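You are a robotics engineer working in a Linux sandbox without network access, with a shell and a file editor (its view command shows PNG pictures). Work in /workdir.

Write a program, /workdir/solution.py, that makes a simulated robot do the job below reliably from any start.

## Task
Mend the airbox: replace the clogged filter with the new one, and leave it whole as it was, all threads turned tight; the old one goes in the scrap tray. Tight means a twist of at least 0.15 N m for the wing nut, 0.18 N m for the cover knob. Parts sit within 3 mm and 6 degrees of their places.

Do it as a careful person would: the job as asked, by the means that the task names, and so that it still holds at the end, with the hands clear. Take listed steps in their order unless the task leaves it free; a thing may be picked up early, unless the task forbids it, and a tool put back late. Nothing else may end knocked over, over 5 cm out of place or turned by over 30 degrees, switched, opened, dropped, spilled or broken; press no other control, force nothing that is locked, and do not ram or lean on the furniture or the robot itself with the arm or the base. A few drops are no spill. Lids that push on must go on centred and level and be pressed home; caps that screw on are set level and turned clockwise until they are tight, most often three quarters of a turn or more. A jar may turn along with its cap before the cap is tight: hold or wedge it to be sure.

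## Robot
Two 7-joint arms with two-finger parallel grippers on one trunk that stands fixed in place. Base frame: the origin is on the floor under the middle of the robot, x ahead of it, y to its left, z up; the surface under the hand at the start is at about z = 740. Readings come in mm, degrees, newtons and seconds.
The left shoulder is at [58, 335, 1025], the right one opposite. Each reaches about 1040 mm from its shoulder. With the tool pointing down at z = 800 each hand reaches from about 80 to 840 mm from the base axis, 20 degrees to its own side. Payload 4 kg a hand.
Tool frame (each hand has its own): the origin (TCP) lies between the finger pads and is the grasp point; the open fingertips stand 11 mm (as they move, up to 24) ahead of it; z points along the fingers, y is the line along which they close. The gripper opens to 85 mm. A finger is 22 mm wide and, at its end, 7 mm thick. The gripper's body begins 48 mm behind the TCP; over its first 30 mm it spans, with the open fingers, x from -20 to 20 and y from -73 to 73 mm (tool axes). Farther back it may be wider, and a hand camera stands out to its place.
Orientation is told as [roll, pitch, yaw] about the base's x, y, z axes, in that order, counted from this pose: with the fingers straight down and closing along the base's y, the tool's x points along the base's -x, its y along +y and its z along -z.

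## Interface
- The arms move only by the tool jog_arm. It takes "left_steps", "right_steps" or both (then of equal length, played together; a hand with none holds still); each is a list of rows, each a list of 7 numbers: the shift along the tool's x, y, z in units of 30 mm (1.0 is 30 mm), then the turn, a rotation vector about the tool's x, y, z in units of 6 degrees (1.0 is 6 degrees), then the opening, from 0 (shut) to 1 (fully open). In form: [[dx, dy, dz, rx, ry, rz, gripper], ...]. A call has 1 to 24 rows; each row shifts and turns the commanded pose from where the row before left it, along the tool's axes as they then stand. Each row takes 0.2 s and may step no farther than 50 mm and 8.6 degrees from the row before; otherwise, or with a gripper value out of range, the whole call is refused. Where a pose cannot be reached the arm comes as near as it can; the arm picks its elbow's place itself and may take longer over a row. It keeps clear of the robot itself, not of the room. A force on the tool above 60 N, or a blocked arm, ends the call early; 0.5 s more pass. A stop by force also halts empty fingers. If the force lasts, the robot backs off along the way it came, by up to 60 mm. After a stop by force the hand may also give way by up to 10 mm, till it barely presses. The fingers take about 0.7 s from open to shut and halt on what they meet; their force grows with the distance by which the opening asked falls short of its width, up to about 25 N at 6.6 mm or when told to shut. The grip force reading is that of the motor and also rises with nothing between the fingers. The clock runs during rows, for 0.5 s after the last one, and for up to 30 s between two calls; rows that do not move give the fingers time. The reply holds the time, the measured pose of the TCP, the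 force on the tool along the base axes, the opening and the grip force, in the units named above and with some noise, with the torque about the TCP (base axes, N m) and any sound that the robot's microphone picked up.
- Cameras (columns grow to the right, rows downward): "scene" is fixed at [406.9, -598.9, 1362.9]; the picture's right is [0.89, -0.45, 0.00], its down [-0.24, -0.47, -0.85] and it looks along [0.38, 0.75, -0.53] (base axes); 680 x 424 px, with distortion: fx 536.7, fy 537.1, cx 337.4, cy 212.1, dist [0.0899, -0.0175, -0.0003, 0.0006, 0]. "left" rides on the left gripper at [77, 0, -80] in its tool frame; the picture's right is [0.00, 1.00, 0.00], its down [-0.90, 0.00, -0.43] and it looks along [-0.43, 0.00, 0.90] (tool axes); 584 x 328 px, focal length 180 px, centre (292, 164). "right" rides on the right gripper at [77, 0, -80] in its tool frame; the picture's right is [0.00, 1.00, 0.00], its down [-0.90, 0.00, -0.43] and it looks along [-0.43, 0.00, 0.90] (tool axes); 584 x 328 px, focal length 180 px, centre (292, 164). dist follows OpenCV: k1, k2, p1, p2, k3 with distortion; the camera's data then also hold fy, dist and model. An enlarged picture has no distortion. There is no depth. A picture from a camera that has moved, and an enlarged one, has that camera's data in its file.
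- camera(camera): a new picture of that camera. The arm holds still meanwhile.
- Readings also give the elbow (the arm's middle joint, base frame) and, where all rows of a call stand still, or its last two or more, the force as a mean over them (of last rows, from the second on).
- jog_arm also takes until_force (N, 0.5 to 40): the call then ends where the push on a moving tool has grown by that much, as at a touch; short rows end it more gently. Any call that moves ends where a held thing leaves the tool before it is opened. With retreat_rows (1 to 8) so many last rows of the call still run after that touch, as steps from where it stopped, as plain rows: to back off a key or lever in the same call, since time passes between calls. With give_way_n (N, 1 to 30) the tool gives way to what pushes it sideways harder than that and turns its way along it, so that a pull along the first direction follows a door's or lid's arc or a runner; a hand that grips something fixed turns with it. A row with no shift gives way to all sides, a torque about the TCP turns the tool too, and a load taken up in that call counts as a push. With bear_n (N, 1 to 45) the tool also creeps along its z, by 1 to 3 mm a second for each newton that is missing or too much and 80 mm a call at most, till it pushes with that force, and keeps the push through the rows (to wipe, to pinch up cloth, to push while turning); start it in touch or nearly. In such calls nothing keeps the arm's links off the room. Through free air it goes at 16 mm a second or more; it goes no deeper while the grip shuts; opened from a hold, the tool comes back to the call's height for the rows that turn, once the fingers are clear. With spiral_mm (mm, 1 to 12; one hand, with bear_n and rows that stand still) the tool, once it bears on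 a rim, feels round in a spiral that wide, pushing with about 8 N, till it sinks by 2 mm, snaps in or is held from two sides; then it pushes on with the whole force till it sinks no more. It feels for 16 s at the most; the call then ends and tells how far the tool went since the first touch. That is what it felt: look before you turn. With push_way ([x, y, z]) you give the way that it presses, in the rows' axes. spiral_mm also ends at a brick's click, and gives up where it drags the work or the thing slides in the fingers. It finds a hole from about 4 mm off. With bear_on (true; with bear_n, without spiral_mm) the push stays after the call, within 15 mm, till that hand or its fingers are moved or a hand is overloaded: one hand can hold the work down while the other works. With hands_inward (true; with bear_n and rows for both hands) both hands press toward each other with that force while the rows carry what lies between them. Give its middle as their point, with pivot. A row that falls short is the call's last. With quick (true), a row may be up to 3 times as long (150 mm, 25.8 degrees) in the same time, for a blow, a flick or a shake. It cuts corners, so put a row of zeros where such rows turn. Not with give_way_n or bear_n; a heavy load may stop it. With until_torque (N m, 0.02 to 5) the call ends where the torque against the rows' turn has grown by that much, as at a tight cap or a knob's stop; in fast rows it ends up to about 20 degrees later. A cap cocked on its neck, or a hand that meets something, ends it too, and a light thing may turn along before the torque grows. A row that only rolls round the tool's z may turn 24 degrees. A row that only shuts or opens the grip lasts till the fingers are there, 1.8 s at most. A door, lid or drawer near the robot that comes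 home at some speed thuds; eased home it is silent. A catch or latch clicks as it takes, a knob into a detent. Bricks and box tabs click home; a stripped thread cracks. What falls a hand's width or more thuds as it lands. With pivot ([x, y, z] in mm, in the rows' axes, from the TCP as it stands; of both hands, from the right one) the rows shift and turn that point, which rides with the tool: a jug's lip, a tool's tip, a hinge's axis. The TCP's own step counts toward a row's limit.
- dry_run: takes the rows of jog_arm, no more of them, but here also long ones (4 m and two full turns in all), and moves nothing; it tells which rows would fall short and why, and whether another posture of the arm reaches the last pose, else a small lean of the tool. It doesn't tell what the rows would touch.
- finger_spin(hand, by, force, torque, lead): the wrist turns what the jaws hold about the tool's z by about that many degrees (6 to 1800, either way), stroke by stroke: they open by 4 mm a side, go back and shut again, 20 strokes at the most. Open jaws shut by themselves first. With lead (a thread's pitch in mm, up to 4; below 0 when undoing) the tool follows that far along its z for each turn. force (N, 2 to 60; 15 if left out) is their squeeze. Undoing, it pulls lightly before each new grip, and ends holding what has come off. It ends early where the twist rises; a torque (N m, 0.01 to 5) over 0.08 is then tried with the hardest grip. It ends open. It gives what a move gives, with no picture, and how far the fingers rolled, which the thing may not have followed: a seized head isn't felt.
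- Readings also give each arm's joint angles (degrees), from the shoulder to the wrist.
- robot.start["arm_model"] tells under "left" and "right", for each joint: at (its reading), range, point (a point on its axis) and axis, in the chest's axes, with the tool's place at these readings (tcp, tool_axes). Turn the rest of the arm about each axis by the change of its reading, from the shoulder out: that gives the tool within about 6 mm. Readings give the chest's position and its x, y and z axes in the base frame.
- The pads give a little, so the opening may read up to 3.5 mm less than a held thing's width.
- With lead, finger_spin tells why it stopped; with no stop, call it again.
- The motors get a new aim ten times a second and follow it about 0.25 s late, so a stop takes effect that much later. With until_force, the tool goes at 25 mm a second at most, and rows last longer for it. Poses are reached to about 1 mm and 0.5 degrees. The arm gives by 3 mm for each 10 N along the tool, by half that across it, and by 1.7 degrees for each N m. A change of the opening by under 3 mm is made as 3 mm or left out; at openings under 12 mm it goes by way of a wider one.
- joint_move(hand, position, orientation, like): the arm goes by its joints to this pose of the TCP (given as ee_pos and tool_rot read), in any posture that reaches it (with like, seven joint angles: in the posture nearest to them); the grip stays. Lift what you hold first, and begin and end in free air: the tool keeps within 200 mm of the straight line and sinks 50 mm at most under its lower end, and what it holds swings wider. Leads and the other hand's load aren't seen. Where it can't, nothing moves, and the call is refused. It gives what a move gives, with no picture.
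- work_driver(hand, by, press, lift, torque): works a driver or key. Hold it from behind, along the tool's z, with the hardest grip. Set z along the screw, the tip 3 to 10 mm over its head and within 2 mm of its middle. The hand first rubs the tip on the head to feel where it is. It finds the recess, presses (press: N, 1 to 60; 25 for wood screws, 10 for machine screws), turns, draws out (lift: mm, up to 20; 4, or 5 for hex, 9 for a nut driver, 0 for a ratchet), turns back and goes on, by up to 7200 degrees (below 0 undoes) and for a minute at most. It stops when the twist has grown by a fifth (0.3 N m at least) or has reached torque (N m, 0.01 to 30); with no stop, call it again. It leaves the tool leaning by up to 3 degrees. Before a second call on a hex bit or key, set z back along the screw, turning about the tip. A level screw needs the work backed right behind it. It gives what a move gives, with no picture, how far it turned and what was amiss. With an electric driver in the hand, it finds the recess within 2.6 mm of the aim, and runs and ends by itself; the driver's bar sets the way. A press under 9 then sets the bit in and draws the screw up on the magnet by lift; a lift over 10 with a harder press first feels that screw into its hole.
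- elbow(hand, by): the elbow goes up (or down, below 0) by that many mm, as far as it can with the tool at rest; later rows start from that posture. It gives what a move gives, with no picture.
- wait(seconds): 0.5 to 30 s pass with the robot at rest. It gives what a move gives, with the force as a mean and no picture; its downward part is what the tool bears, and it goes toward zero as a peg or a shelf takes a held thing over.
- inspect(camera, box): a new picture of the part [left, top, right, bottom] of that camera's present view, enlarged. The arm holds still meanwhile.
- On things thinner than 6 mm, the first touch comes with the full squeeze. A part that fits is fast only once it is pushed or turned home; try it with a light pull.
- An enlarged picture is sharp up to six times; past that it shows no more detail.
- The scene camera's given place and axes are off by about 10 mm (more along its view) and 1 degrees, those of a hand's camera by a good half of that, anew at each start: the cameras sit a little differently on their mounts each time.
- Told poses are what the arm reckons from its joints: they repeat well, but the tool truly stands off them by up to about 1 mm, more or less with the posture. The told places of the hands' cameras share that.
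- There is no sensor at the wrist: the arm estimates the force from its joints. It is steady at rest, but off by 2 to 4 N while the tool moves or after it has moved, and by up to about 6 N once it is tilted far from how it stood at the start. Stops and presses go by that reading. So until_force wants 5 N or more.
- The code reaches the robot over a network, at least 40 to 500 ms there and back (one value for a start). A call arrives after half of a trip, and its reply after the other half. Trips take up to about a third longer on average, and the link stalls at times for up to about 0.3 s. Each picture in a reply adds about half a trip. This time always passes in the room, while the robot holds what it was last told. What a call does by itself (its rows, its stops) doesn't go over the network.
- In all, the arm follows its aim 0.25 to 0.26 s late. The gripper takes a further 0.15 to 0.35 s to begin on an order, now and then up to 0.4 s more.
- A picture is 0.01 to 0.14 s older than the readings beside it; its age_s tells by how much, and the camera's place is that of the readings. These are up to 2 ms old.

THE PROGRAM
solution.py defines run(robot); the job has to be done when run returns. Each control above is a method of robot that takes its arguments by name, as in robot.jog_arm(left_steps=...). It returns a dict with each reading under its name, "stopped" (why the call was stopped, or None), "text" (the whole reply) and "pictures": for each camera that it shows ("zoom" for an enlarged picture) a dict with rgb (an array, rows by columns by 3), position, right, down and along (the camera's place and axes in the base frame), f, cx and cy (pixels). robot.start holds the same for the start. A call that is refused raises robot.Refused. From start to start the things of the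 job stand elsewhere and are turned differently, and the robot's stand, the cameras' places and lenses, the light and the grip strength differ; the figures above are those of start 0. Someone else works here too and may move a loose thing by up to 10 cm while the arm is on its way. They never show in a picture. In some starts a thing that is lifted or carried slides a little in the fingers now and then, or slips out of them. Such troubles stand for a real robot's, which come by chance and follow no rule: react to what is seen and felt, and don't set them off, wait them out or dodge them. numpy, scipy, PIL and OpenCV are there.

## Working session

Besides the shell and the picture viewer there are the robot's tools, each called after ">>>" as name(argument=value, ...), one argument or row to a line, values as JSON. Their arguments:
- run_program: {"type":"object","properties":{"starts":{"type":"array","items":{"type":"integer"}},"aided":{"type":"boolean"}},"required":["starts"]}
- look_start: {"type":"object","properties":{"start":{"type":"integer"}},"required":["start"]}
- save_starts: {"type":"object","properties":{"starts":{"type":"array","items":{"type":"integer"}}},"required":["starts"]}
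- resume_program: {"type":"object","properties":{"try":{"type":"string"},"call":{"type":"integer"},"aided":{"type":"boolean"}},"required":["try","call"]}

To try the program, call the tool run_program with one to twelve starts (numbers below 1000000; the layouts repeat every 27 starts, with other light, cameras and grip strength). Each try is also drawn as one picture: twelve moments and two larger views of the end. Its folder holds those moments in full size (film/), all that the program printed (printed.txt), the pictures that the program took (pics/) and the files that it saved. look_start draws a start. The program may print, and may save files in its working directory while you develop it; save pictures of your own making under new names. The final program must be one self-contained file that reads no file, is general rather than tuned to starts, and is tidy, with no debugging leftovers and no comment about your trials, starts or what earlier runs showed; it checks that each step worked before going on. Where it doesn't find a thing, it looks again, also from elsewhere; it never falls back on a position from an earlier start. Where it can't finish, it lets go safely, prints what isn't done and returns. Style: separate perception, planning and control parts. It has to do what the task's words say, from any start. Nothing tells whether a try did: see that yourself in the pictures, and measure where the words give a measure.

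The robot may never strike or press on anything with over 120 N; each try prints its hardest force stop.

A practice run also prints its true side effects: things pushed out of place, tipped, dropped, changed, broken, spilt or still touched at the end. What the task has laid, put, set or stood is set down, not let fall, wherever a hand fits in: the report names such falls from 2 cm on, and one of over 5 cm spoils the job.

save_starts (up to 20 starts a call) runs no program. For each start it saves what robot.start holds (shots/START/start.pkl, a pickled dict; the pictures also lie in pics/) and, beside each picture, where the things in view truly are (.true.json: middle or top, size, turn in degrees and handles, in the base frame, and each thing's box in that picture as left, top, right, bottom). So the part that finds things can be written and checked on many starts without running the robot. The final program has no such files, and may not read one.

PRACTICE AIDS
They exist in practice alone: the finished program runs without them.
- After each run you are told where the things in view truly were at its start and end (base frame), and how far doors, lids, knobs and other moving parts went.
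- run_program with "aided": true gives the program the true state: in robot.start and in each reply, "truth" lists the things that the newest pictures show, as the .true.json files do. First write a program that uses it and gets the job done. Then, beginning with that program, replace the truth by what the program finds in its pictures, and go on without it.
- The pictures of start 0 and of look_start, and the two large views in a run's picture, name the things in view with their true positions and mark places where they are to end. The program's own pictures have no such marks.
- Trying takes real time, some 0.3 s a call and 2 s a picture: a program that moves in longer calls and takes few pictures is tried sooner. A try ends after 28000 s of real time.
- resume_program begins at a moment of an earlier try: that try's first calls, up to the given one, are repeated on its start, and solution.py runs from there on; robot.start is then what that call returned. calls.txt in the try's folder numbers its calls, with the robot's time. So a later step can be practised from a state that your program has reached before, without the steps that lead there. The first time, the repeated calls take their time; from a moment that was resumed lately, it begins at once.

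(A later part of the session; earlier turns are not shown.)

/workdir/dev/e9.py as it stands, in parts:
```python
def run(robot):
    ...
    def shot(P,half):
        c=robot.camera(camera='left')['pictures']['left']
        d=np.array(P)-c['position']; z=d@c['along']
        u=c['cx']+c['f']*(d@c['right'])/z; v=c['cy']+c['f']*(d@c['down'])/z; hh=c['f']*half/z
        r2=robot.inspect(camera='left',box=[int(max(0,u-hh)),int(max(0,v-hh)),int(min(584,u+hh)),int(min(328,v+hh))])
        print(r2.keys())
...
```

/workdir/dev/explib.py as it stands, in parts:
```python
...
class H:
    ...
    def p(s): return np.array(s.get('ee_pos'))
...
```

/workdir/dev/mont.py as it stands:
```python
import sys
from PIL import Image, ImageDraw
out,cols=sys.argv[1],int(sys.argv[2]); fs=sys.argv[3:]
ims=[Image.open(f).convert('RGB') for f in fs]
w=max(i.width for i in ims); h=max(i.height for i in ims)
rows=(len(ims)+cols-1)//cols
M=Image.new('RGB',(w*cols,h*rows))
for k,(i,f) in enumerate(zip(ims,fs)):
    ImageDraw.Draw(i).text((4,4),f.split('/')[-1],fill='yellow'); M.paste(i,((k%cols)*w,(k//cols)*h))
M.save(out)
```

```bash
cd /workdir; R=$(ls -d runs/* | tail -1); grep -v "'name'" $R/printed.txt | grep -v "TEXT: \[\"[a-z]* joints allow" | sed 's/stopped=None//; s/ F=\[[^,]*,[^,]*,/ Fz=/' | cut -c1-200;  python3 dev/mont.py /tmp/a.png 4 $R/pics/*zoom.png
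```

```text
move[380.0, -420.0, 1000.0] t=3.0 p=[379.8, -419.8, 998.8] rot=[-0.2, 0.3, -90.0] Fz= 0.6] M=[0.02, 0.01, 0.09] w=85.1 gf=0.0 j7=[-35.4, 7.9, -21.7, 107.9, 2.9, 65.1, 102.7] 
move[600.0, 50.0, 935.0] t=6.3 p=[599.8, 50.4, 934.9] rot=[0.1, 0.0, 30.1] Fz= -0.8] M=[-0.2, -0.12, 0.02] w=85.1 gf=0.0 j7=[12.1, 51.1, -38.3, 56.3, 29.3, 80.8, 106.3] 
still t=7.3 p=[599.6, 50.4, 934.7] rot=[-0.1, 0.0, 29.9] Fz= -0.8] M=[-0.1, -0.29, -0.06] w=85.1 gf=0.1 j7=[11.9, 51.0, -38.4, 56.7, 29.3, 80.5, 106.4] 
dict_keys(['stopped', 'text', '2.54 times; it has an f, cx and cy of its own', 'truth', 'pictures'])
move[600.0, 50.0, 935.0] t=10.4 p=[600.2, 49.7, 935.1] rot=[0.2, 0.0, 90.1] Fz= 0.0] M=[-0.11, 0.05, -0.07] w=85.1 gf=0.0 j7=[16.8, 48.6, -25.2, 56.4, 18.9, 78.6, 51.9] 
still t=11.4 p=[600.3, 49.8, 934.9] rot=[0.2, 0.1, 89.9] Fz= 0.0] M=[-0.11, 0.06, -0.07] w=85.1 gf=0.1 j7=[16.8, 48.6, -25.3, 56.4, 18.9, 78.6, 52.0] 
dict_keys(['stopped', 'text', '2.54 times; it has an f, cx and cy of its own', 'truth', 'pictures'])
move[600.0, 90.0, 965.0] t=13.3 p=[599.5, 89.4, 965.2] rot=[0.0, 0.1, 90.0] Fz= -1.6] M=[-0.17, -0.04, 0.0] w=85.1 gf=0.0 j7=[12.5, 44.7, -25.9, 58.6, 18.1, 80.2, 55.3] 
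still t=14.4 p=[599.6, 90.2, 965.2] rot=[0.0, 0.0, 90.0] Fz= -1.8] M=[-0.17, 0.06, 0.02] w=85.1 gf=0.0 j7=[12.5, 44.7, -25.8, 58.5, 18.1, 80.3, 55.3] 
dict_keys(['stopped', 'text', '2.69 times; it has an f, cx and cy of its own', 'truth', 'pictures'])
move[600.0, 50.0, 935.0] t=17.1 p=[600.3, 49.8, 934.5] rot=[-0.3, 0.0, 150.2] Fz= -0.8] M=[-0.28, 0.17, -0.04] w=85.1 gf=0.2 j7=[22.5, 46.7, -11.5, 57.1, 8.8, 76.9, -2.6] 
still t=18.2 p=[600.2, 49.6, 935.1] rot=[-0.2, 0.1, 150.0] Fz= -1.4] M=[-0.23, 0.2, 0.0] w=85.1 gf=0.1 j7=[22.4, 46.6, -11.6, 57.2, 8.8, 76.8, -2.5] 
dict_keys(['stopped', 'text', '2.56 times; it has an f, cx and cy of its own', 'truth', 'pictures'])
move[600.0, 50.0, 935.0] t=21.3 p=[600.1, 49.5, 935.2] rot=[0.0, 0.1, -149.7] Fz= -1.7] M=[-0.47, -0.19, 0.04] w=85.1 gf=0.0 j7=[27.6, 46.0, 0.6, 57.4, -0.4, 76.6, -57.4] 
still t=22.4 p=[600.4, 50.0, 935.1] rot=[0.0, 0.1, -149.8] Fz= -1.7] M=[-0.49, -0.18, 0.04] w=85.1 gf=0.1 j7=[27.5, 46.0, 0.5, 57.4, -0.3, 76.6, -57.2] 
dict_keys(['stopped', 'text', '2.56 times; it has an f, cx and cy of its own', 'truth', 'pictures'])
move[600.0, 50.0, 935.0] t=25.4 p=[600.7, 50.1, 935.1] rot=[-0.1, 0.0, -90.2] Fz= -0.7] M=[-0.03, 0.12, 0.04] w=85.1 gf=0.1 j7=[33.3, 46.3, 14.1, 57.4, -10.4, 77.5, -111.0] 
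still t=26.5 p=[600.4, 49.6, 935.1] rot=[-0.1, 0.0, -90.2] Fz= -0.6] M=[-0.08, 0.19, 0.07] w=85.1 gf=0.0 j7=[33.4, 46.3, 14.1, 57.4, -10.4, 77.5, -111.0] 
dict_keys(['stopped', 'text', '2.54 times; it has an f, cx and cy of its own', 'truth', 'pictures'])
move[540.0, 50.0, 990.0] t=30.1 p=[539.8, 51.0, 990.4] rot=[-0.2, 0.1, -179.8] Fz= -1.4] M=[0.02, -0.35, -0.06] w=85.1 gf=0.0 j7=[27.0, 36.4, -6.1, 65.7, 3.9, 78.2, -32.9] 
still t=31.2 p=[539.9, 50.8, 990.1] rot=[-0.2, 0.0, -179.7] Fz= -1.3] M=[0.02, -0.35, -0.04] w=85.1 gf=0.1 j7=[27.1, 36.4, -6.0, 65.6, 3.8, 78.2, -33.0] 
dict_keys(['stopped', 'text', '2.88 times; it has an f, cx and cy of its own', 'truth', 'pictures'])
move[600.0, 50.0, 925.0] t=34.8 p=[600.5, 49.4, 925.2] rot=[-0.3, 0.1, 89.8] Fz= -0.5] M=[-0.29, 0.0, -0.2] w=85.1 gf=0.1 j7=[16.8, 48.7, -25.0, 58.1, 19.1, 76.5, 51.9] 
still t=35.9 p=[600.2, 49.5, 925.1] rot=[-0.3, 0.1, 89.9] Fz= -0.4] M=[-0.31, -0.01, -0.2] w=85.1 gf=0.1 j7=[16.8, 48.6, -24.9, 58.2, 19.0, 76.5, 51.7] 
dict_keys(['stopped', 'text', '2.41 times; it has an f, cx and cy of its own', 'truth', 'pictures'])
trim[600.0, 50.0, 925.0] t=37.3 p=[600.2, 49.3, 924.9] rot=[0.2, -0.1, 89.9] Fz= 0.1] M=[-0.28, 0.09, -0.18] w=85.1 gf=0.0 j7=[17.0, 49.1, -24.9, 57.3, 19.0, 77.3, 51.8] 
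trim[600.0, 50.0, 925.0] t=38.2 p=[599.8, 50.8, 925.1] rot=[0.2, -0.1, 89.9] Fz= 0.0] M=[-0.17, -0.1, -0.11] w=85.1 gf=0.1 j7=[16.8, 48.9, -24.9, 57.6, 19.0, 77.2, 51.9] 
trim[600.0, 50.0, 925.0] t=39.0 p=[600.2, 49.7, 925.1] rot=[-0.3, 0.1, 90.4] Fz= 0.4] M=[-0.14, 0.24, -0.06] w=85.1 gf=0.1 j7=[16.8, 48.6, -24.8, 58.2, 19.0, 76.5, 51.3] 
trim[600.0, 50.0, 925.0] t=39.9 p=[600.2, 49.5, 925.0] rot=[0.2, -0.1, 89.9] Fz= -0.3] M=[-0.16, 0.02, -0.12] w=85.1 gf=0.0 j7=[16.9, 49.0, -24.9, 57.3, 19.0, 77.3, 51.8] 
trim[600.0, 50.0, 925.0] t=40.8 p=[599.7, 50.9, 925.5] rot=[-0.3, 0.1, 89.9] Fz= -1.1] M=[0.06, 0.12, -0.05] w=85.1 gf=0.1 j7=[16.6, 48.5, -24.9, 58.5, 19.0, 76.3, 51.7] 
trim[600.0, 50.0, 925.0] t=41.6 p=[600.1, 49.4, 924.3] rot=[0.2, -0.1, 89.9] Fz= -0.6] M=[-0.19, 0.34, -0.13] w=85.1 gf=0.1 j7=[17.0, 49.1, -24.8, 57.4, 19.0, 77.2, 51.8] 
grip60 t=43.3 p=[600.1, 49.4, 924.3] rot=[0.2, -0.1, 89.9] Fz= -0.5] M=[-0.18, 0.34, -0.14] w=60.5 gf=0.1 j7=[16.9, 49.1, -24.8, 57.4, 19.0, 77.2, 51.8] 
grip40 t=45.2 p=[600.1, 49.4, 924.3] rot=[0.2, -0.1, 89.9] Fz= -0.6] M=[-0.19, 0.34, -0.14] w=40.3 gf=0.1 j7=[16.9, 49.1, -24.8, 57.4, 19.0, 77.2, 51.8] 
grip20 t=47.2 p=[600.1, 49.4, 924.3] rot=[0.2, -0.1, 89.9] Fz= -0.5] M=[-0.19, 0.33, -0.14] w=20.4 gf=0.0 j7=[16.9, 49.1, -24.8, 57.4, 19.0, 77.2, 51.8] 
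grip0 t=49.1 p=[600.1, 49.5, 924.3] rot=[0.2, -0.1, 89.9] Fz= -0.5] M=[-0.2, 0.34, -0.14] w=0.0 gf=18.0 j7=[16.9, 49.1, -24.8, 57.4, 19.0, 77.2, 51.8] 
down900 t=52.6 p=[599.8, 49.3, 912.1] rot=[0.2, -0.1, 89.9] Fz= 0.0] M=[0.03, 0.08, -0.02] w=0.0 gf=18.6 j7=[16.9, 49.6, -24.6, 58.8, 19.2, 75.4, 51.6] stopped=stopped in row 13 (left hand): the force
still t=53.8 p=[599.8, 49.2, 912.1] rot=[0.2, -0.1, 89.9] Fz= -0.6] M=[0.02, 0.07, -0.03] w=0.0 gf=18.4 j7=[16.9, 49.6, -24.6, 58.8, 19.2, 75.4, 51.5] 
move[600.0, 50.0, 925.0] t=54.7 p=[600.2, 50.7, 924.6] rot=[0.2, -0.1, 89.9] Fz= -1.4] M=[0.03, 0.05, -0.08] w=0.0 gf=18.5 j7=[16.8, 48.9, -24.8, 57.6, 18.9, 77.1, 52.0] 
grip50 t=56.8 p=[599.9, 50.3, 924.7] rot=[-0.2, 0.0, 90.0] Fz= -1.2] M=[-0.15, -0.13, -0.15] w=50.4 gf=0.0 j7=[16.8, 48.6, -24.8, 58.2, 18.9, 76.5, 51.8] 
move[600.0, 50.0, 894.0] t=58.2 p=[599.8, 49.7, 893.4] rot=[0.1, 0.4, 89.9] Fz= 0.1] M=[-0.18, -0.05, 0.04] w=50.4 gf=0.1 j7=[16.4, 50.3, -24.5, 61.0, 19.2, 72.3, 51.4] 
grip0 t=60.1 p=[599.9, 49.8, 893.7] rot=[0.1, 0.5, 89.9] Fz= -0.8] M=[-0.1, 0.37, -0.01] w=32.5 gf=24.3 j7=[16.3, 50.2, -24.6, 61.1, 19.1, 72.2, 51.4] 
turn-40 t=62.8 p=[600.0, 49.7, 893.8] rot=[0.1, 0.2, 130.1] Fz= -0.8] M=[0.09, 0.02, 0.01] w=32.5 gf=24.9 j7=[20.5, 48.8, -15.1, 61.3, 11.8, 71.1, 15.5] 
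     TR cover knob [600.0, 50.0, 878.0] -50.0 0 [868.0, 888.0]
step t=65.0 p=[600.0, 49.7, 893.8] rot=[0.1, 0.2, 126.4] Fz= 0.7] M=[-0.15, 0.05, -0.03] w=32.5 gf=25.2 j7=[20.1, 48.9, -16.0, 61.3, 12.5, 71.1, 18.9] 
step t=66.6 p=[600.0, 49.7, 893.8] rot=[0.1, 0.2, 122.3] Fz= 0.3] M=[-0.05, 0.02, 0.0] w=32.5 gf=24.8 j7=[19.7, 49.1, -16.9, 61.2, 13.2, 71.3, 22.5] 
     TR cover knob [600.0, 50.0, 878.0] -58.0 0 [868.0, 888.0]
step t=68.9 p=[600.0, 49.7, 893.7] rot=[0.1, 0.2, 118.2] Fz= 0.5] M=[-0.17, -0.16, 0.04] w=32.5 gf=25.1 j7=[19.3, 49.2, -17.8, 61.2, 13.9, 71.4, 26.2] 
step t=70.5 p=[600.0, 49.7, 893.7] rot=[0.1, 0.2, 114.1] Fz= -1.0] M=[-0.01, -0.18, -0.04] w=32.5 gf=25.0 j7=[18.9, 49.3, -18.7, 61.1, 14.6, 71.6, 29.8] 
     TR cover knob [600.0, 50.0, 878.0] -66.0 0 [868.0, 888.0]
step t=72.7 p=[599.9, 49.7, 893.7] rot=[0.1, 0.2, 110.0] Fz= -0.4] M=[0.07, -0.18, 0.05] w=32.5 gf=24.5 j7=[18.6, 49.5, -19.6, 61.1, 15.4, 71.7, 33.5] 
step t=74.4 p=[599.9, 49.7, 893.7] rot=[0.1, 0.2, 106.3] Fz= 0.4] M=[0.13, -0.06, -0.08] w=32.5 gf=24.7 j7=[18.2, 49.6, -20.4, 61.1, 16.0, 71.8, 36.8] 
     TR cover knob [600.0, 50.0, 878.0] -74.0 0 [868.0, 888.0]
step t=76.6 p=[599.9, 49.7, 893.7] rot=[0.1, 0.2, 102.4] Fz= 0.2] M=[-0.25, 0.07, -0.01] w=32.5 gf=24.8 j7=[17.9, 49.7, -21.3, 61.0, 16.7, 71.9, 40.3] 
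step t=78.2 p=[599.9, 49.7, 893.7] rot=[0.1, 0.2, 98.2] Fz= -1.0] M=[-0.23, 0.0, 0.05] w=32.5 gf=24.2 j7=[17.5, 49.9, -22.2, 61.0, 17.5, 72.1, 44.0] 
     TR cover knob [600.0, 50.0, 878.0] -82.0 0 [868.0, 888.0]
step t=80.4 p=[599.9, 49.7, 893.7] rot=[0.1, 0.2, 94.2] Fz= -1.9] M=[-0.28, -0.29, 0.0] w=32.5 gf=24.2 j7=[17.1, 50.0, -23.1, 60.9, 18.2, 72.2, 47.7] 
step t=82.1 p=[599.9, 49.7, 893.7] rot=[0.1, 0.2, 90.2] Fz= -1.1] M=[-0.29, -0.47, -0.23] w=32.5 gf=25.0 j7=[16.8, 50.2, -23.9, 60.9, 18.9, 72.4, 51.2] 
     TR cover knob [600.0, 50.0, 878.0] -90.0 0 [868.0, 888.0]
step t=84.3 p=[599.9, 49.7, 893.6] rot=[0.1, 0.1, 86.0] Fz= -0.9] M=[-0.31, -0.48, -0.01] w=32.5 gf=24.5 j7=[16.4, 50.4, -24.8, 60.8, 19.6, 72.6, 55.0] 
step t=86.0 p=[599.9, 49.7, 893.5] rot=[0.1, 0.1, 82.5] Fz= 0.3] M=[-0.08, 0.38, 0.02] w=32.5 gf=24.6 j7=[16.2, 50.6, -25.6, 60.8, 20.3, 72.8, 58.2] 
     TR cover knob [600.0, 50.0, 878.0] -97.0 0 [868.0, 888.0]
step t=89.0 p=[599.9, 49.7, 893.6] rot=[0.1, 0.1, 78.4] Fz= -0.9] M=[-0.16, 0.12, 0.02] w=32.8 gf=25.2 j7=[15.8, 50.7, -26.4, 60.7, 21.0, 72.9, 61.8] 
step t=90.7 p=[599.9, 49.7, 893.7] rot=[0.2, 0.1, 74.8] Fz= -0.9] M=[-0.29, -0.18, 0.33] w=32.8 gf=24.1 j7=[15.5, 50.9, -27.2, 60.6, 21.6, 73.1, 65.1] 
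     TR cover knob [600.0, 50.0, 878.0] -105.0 0 [868.0, 888.0]
step t=92.9 p=[599.9, 49.7, 893.8] rot=[0.1, 0.1, 70.7] Fz= -0.6] M=[-0.22, 0.12, 0.38] w=32.8 gf=24.5 j7=[15.2, 51.0, -28.1, 60.6, 22.4, 73.3, 68.8] 
step t=94.6 p=[599.8, 49.7, 893.9] rot=[0.1, 0.1, 67.1] Fz= -0.5] M=[-0.35, -0.24, 0.42] w=32.8 gf=24.8 j7=[14.9, 51.2, -28.9, 60.6, 23.0, 73.4, 72.0] 
     TR cover knob [600.0, 50.0, 878.0] -112.0 0 [868.0, 888.0]
step t=96.8 p=[599.7, 49.7, 893.9] rot=[0.1, 0.1, 63.0] Fz= -0.4] M=[0.1, 0.3, 0.56] w=33.3 gf=25.0 j7=[14.5, 51.3, -29.7, 60.5, 23.7, 73.7, 75.7] 
step t=98.4 p=[599.7, 49.7, 894.0] rot=[0.1, 0.2, 59.3] Fz= -0.3] M=[0.1, 0.42, 0.57] w=33.3 gf=24.1 j7=[14.2, 51.5, -30.5, 60.6, 24.3, 73.8, 79.1] 
     TR cover knob [600.0, 50.0, 878.0] -118.0 0 [868.0, 888.0]
step t=100.6 p=[600.0, 50.1, 894.2] rot=[0.2, 0.1, 55.2] Fz= 1.1] M=[0.27, -0.08, 0.54] w=33.9 gf=25.1 j7=[13.9, 51.7, -31.4, 60.4, 25.0, 74.1, 82.8] 
step t=102.3 p=[600.1, 50.2, 894.3] rot=[0.1, 0.1, 51.1] Fz= 0.0] M=[-0.16, -0.27, 0.5] w=35.3 gf=25.2 j7=[13.6, 51.9, -32.2, 60.4, 25.8, 74.2, 86.6] 
     TR cover knob [600.0, 50.0, 878.0] -119.0 0 [868.0, 888.0]
step t=104.5 p=[600.1, 50.1, 894.4] rot=[0.0, 0.5, 46.8] Fz= -0.1] M=[-0.21, -0.18, 0.43] w=35.6 gf=24.7 j7=[13.0, 52.1, -33.3, 60.4, 26.3, 74.4, 90.7] 
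step t=106.2 p=[599.4, 49.5, 894.3] rot=[0.1, 0.5, 43.0] Fz= 0.4] M=[-0.4, -0.04, 0.38] w=36.4 gf=24.9 j7=[12.8, 52.3, -34.1, 60.3, 26.9, 74.6, 94.0] 
     TR cover knob [600.0, 50.0, 878.0] -119.0 0 [868.0, 888.0]
```

View /tmp/a.png

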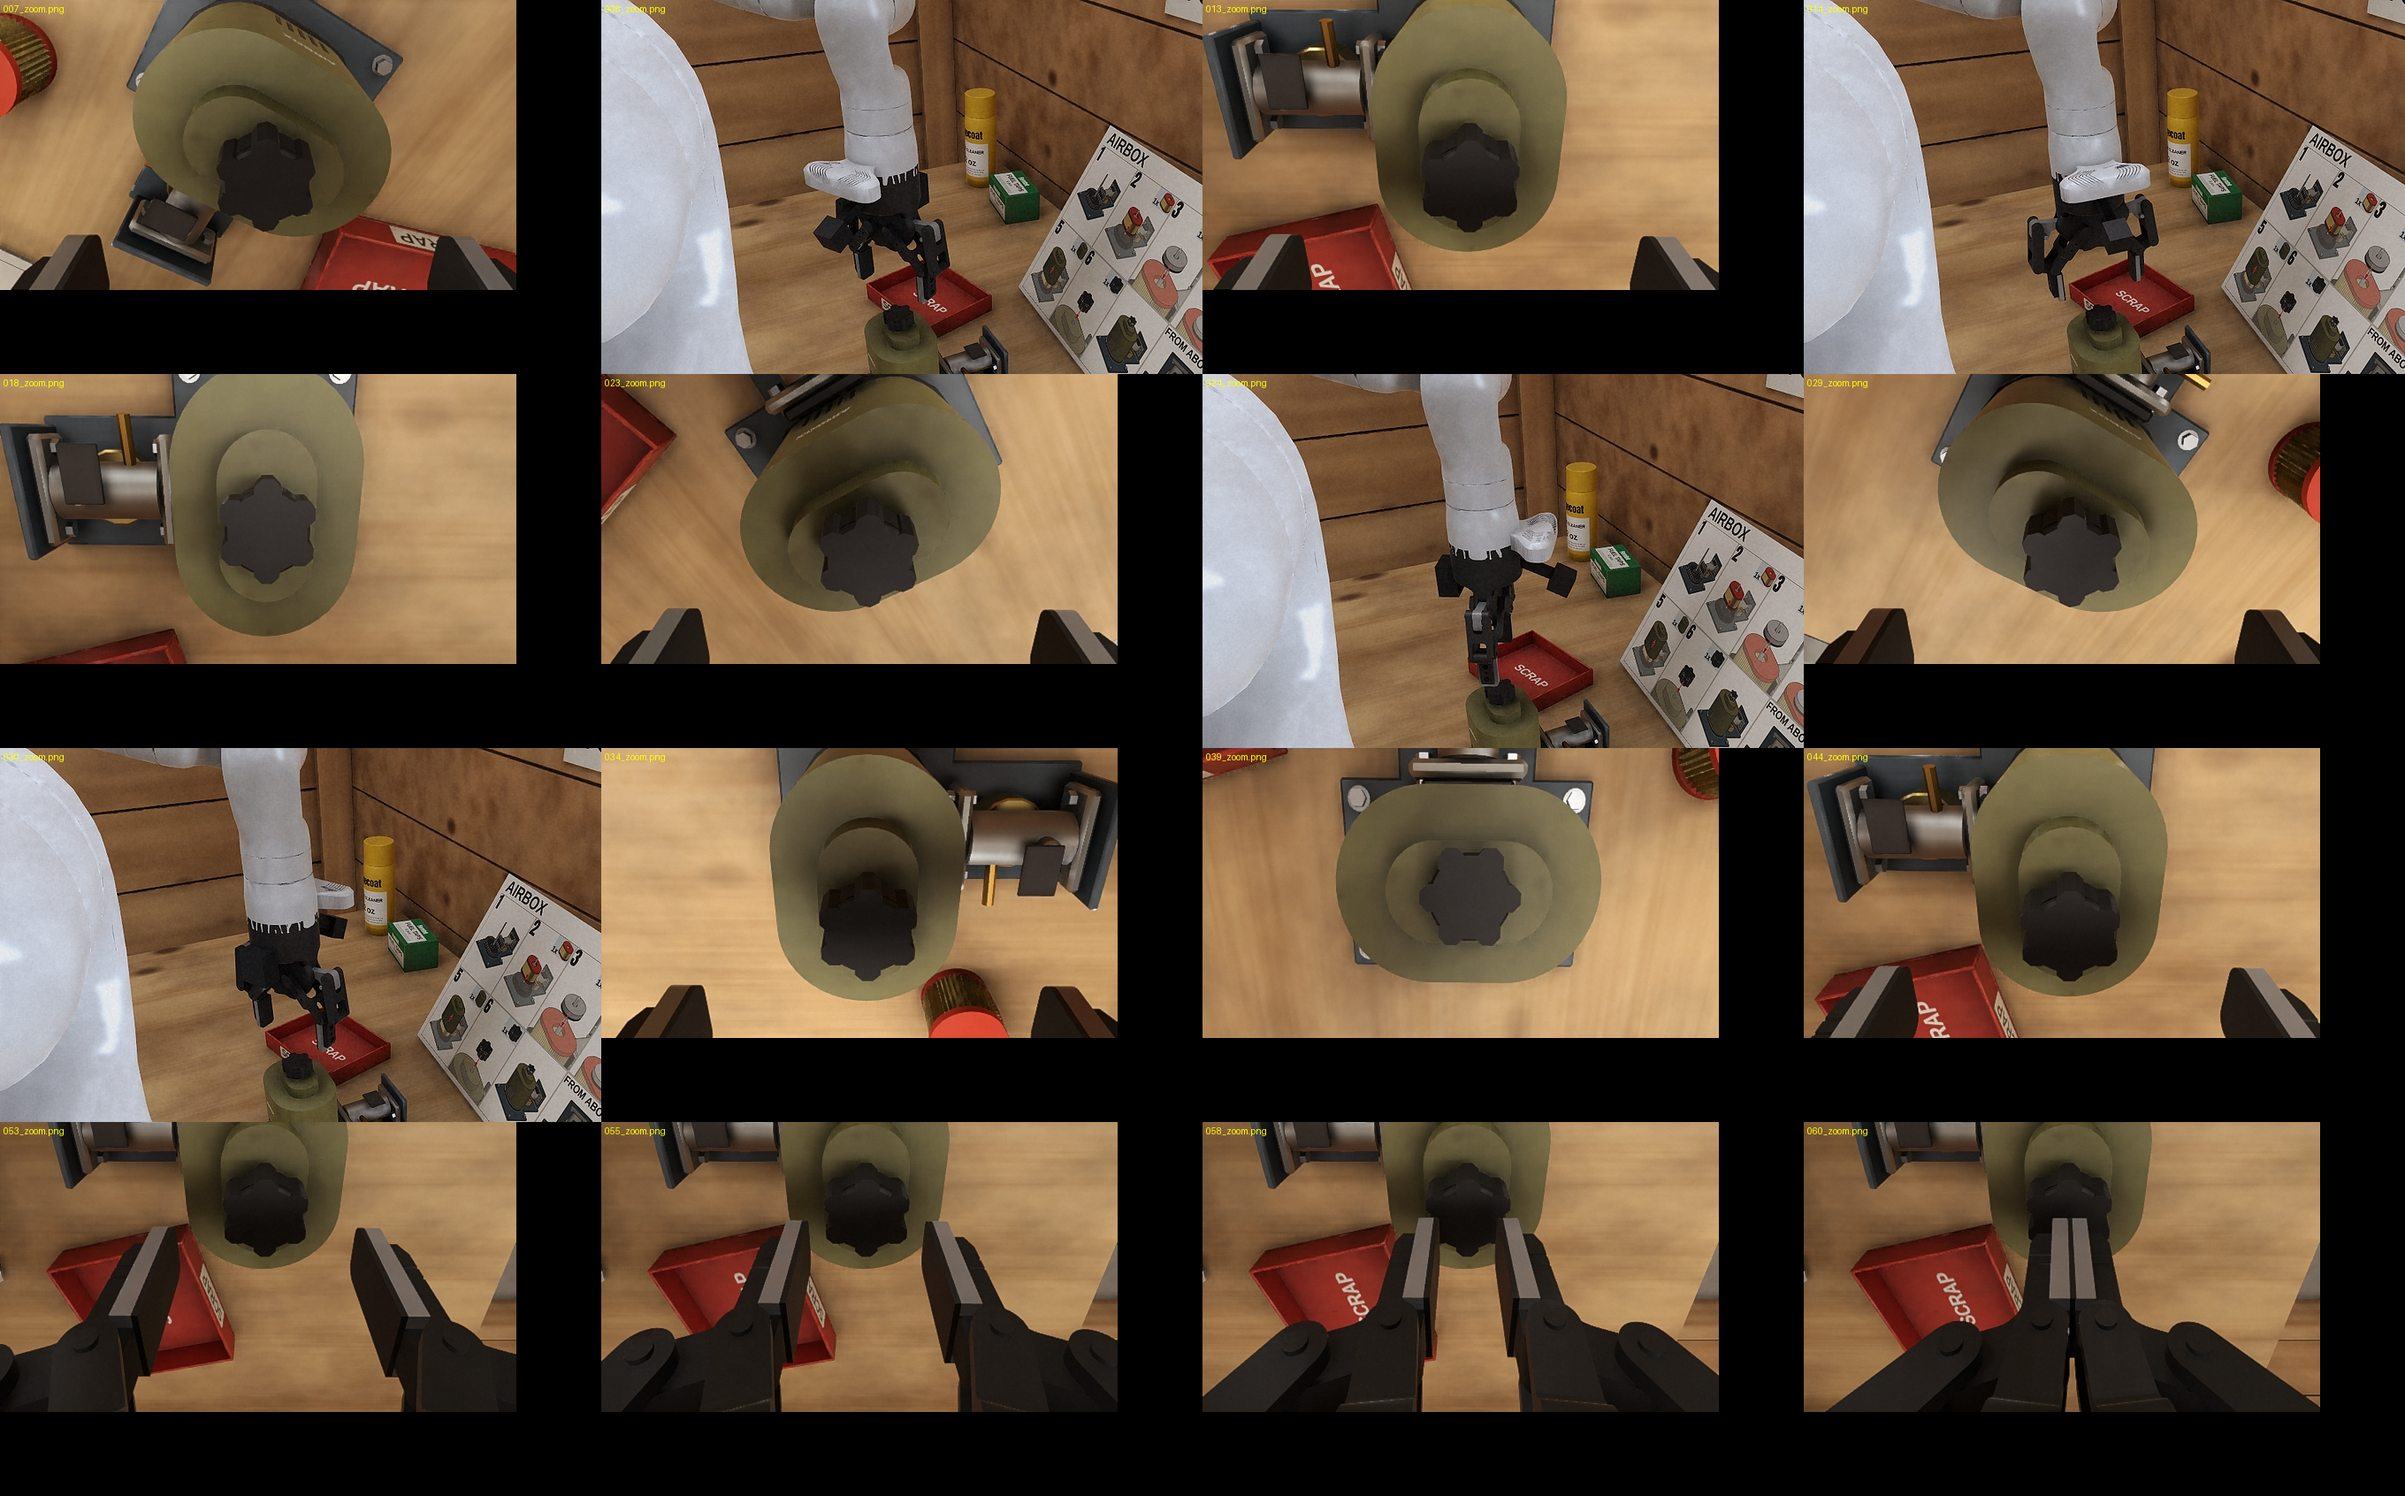

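```bash
cd /workdir/dev; cat > p0_geometry.py <<'E'
"""Mend the airbox: replace its clogged filter and put it together again.

From the bottom up the stud carries the filter, the sealing plate, the wing nut, the cover and the knob.  The hand
nearest to the airbox does all the work on the stud; the other one passes the filters where that hand can't reach.

Lengths are in mm, angles in degrees.  A pose is a 4 x 4 matrix in the base frame.  A part's frame has its origin in
the middle of its underside, x along its length and z up.  A hand's frame has its origin at the TCP and is the tool
frame turned half round its y: z points up the fingers, so that a hand and the part it holds have the same axes.
"""
import math
from dataclasses import dataclass, field

import cv2
import numpy as np
from scipy import ndimage
from scipy.spatial import ConvexHull
from scipy.spatial.transform import Rotation


class Trouble(Exception):
    """A step did not work, and the job can't go on."""


# ======================================================================================================================
# Geometry
# ======================================================================================================================

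def wrap(angle, period=360.0):
    return (angle + period / 2) % period - period / 2


def heading(angle):
    return np.array([math.cos(math.radians(angle)), math.sin(math.radians(angle))])


def bearing(vector):
    return math.degrees(math.atan2(vector[1], vector[0]))


def length(vector):
    return float(np.linalg.norm(vector))


def turn(vector):
    return Rotation.from_rotvec(vector, degrees=True).as_matrix()


def frame(position, rotation):
    pose = np.eye(4)
    pose[:3, :3], pose[:3, 3] = rotation, position
    return pose


def level_pose(xy, z, yaw):
    return frame([xy[0], xy[1], z], turn([0, 0, yaw]))


def nudge(step):
    """The pose change for a shift and a rotation vector, given as six numbers."""
    return frame(step[:3], turn(step[3:]))


def moved(pose, dx=0.0, dy=0.0, dz=0.0):
    return frame(pose[:3, 3] + [dx, dy, dz], pose[:3, :3])


def at_height(pose, z):
    return moved(pose, dz=z - pose[2, 3])


def apply(pose, points):
    return np.asarray(points) @ pose[:3, :3].T + pose[:3, 3]


def inverse(pose):
    return frame(-pose[:3, :3].T @ pose[:3, 3], pose[:3, :3].T)


def xy_of(pose):
    return pose[:2, 3]


def yaw_of(pose):
    return bearing([pose[0, 0] + pose[1, 1], pose[1, 0] - pose[0, 1]])


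def tilt_of(pose):
    return math.degrees(math.acos(min(1.0, max(-1.0, pose[2, 2]))))


def stadium(long, wide, count=16):
    """The outline of an oval with straight sides; a circle where it is as long as wide."""
    arc = np.array([heading(a) for a in np.linspace(-90, 90, count + 1)]) * wide / 2 + [(long - wide) / 2, 0]
    return np.vstack([arc, -arc])


def rectangle(x0, x1, y0, y1):
    return np.array([[x0, y0], [x1, y0], [x1, y1], [x0, y1]], float)


def lifted(outline, z):
    return np.column_stack([outline, np.full(len(outline), float(z))])


def prism(outline, z0, z1):
    return np.vstack([lifted(outline, z0), lifted(outline, z1)])


def planes_of(corners):
    """The half spaces (n . p + d <= 0) of the convex hull of some corners."""
    return np.unique(ConvexHull(corners).equations.round(5), axis=0)


def planes_at(planes, pose):
    return planes @ inverse(pose)


def hidden_by(planes, points, eye):
    """Which points have this convex solid between them and the eye."""
    start = points @ planes[:, :3].T + planes[:, 3] + 0.25
    slope = (eye - points) @ planes[:, :3].T
    crossing = -start / np.where(np.abs(slope) < 1e-9, 1e-9, slope)
    enter = np.where(slope < 0, crossing, 0.0).max(axis=1)
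    leave = np.where(slope >= 0, crossing, 1.0).min(axis=1)
    return np.maximum(enter, 0.0) < np.minimum(leave, 1.0)


E
cat > dl.py <<'E'
import json, glob, os, sys
import numpy as np, cv2
from PIL import Image
def loadpic(path):
    d=json.load(open(path.replace('.png','.json')))
    for k in ('position','right','down','along'): d[k]=np.array(d[k])
    d['rgb']=np.array(Image.open(path).convert('RGB'))
    return d
def montage(ims,cols,out):
    w=max(i.shape[1] for i in ims); h=max(i.shape[0] for i in ims); rows=(len(ims)+cols-1)//cols
    M=np.zeros((h*rows,w*cols,3),np.uint8)
    for k,i in enumerate(ims): M[(k//cols)*h:(k//cols)*h+i.shape[0],(k%cols)*w:(k%cols)*w+i.shape[1]]=i
    Image.fromarray(M).save(out)
def ortho(p,c,z,half,ppm,grid=5,gain=1.0):
    n=int(2*half*ppm); a=(np.arange(n)+.5)/ppm-half
    X,Y=np.meshgrid(c[0]+a,c[1]-a); P=np.dstack([X,Y,np.full_like(X,z)])-p['position']
    d=P@p['along']; u=p['cx']+p['f']*(P@p['right'])/d-.5; v=p['cy']+p['f']*(P@p['down'])/d-.5
    o=cv2.remap(p['rgb'],u.astype('f'),v.astype('f'),cv2.INTER_CUBIC); o=np.clip(o*gain,0,255).astype(np.uint8)
    if grid:
        for g in np.arange(-(half//grid)*grid,half,grid):
            k=int((g+half)*ppm); o[k,::4]=(0,255,255) if g==0 else (255,255,0); o[::4,k]=(0,255,255) if g==0 else (255,255,0)
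    return o
E
cat > t1.py <<'E'
from dl import *
R='../runs/'
ims=[ortho(loadpic(R+'013_start0/pics/039_zoom.png'),(600,50),888,22,16,gain=1.8),
ortho(loadpic(R+'006_start0/pics/042_zoom.png'),(500,200),760,22,16,gain=1.8),
ortho(loadpic(R+'008_start0/pics/119_zoom.png'),(420,200),750,22,16),
ortho(loadpic(R+'008_start0/pics/138_zoom.png'),(420.5,300),750,22,16),
ortho(loadpic(R+'006_start0/pics/047_zoom.png'),(600,50),868,44,8),
ortho(loadpic(R+'008_start0/pics/164_zoom.png'),(600,50),774,88,4,grid=10,gain=1.5)]
montage(ims,3,'/tmp/a.png')
E
python3 t1.py
```

```text
(no output)
```

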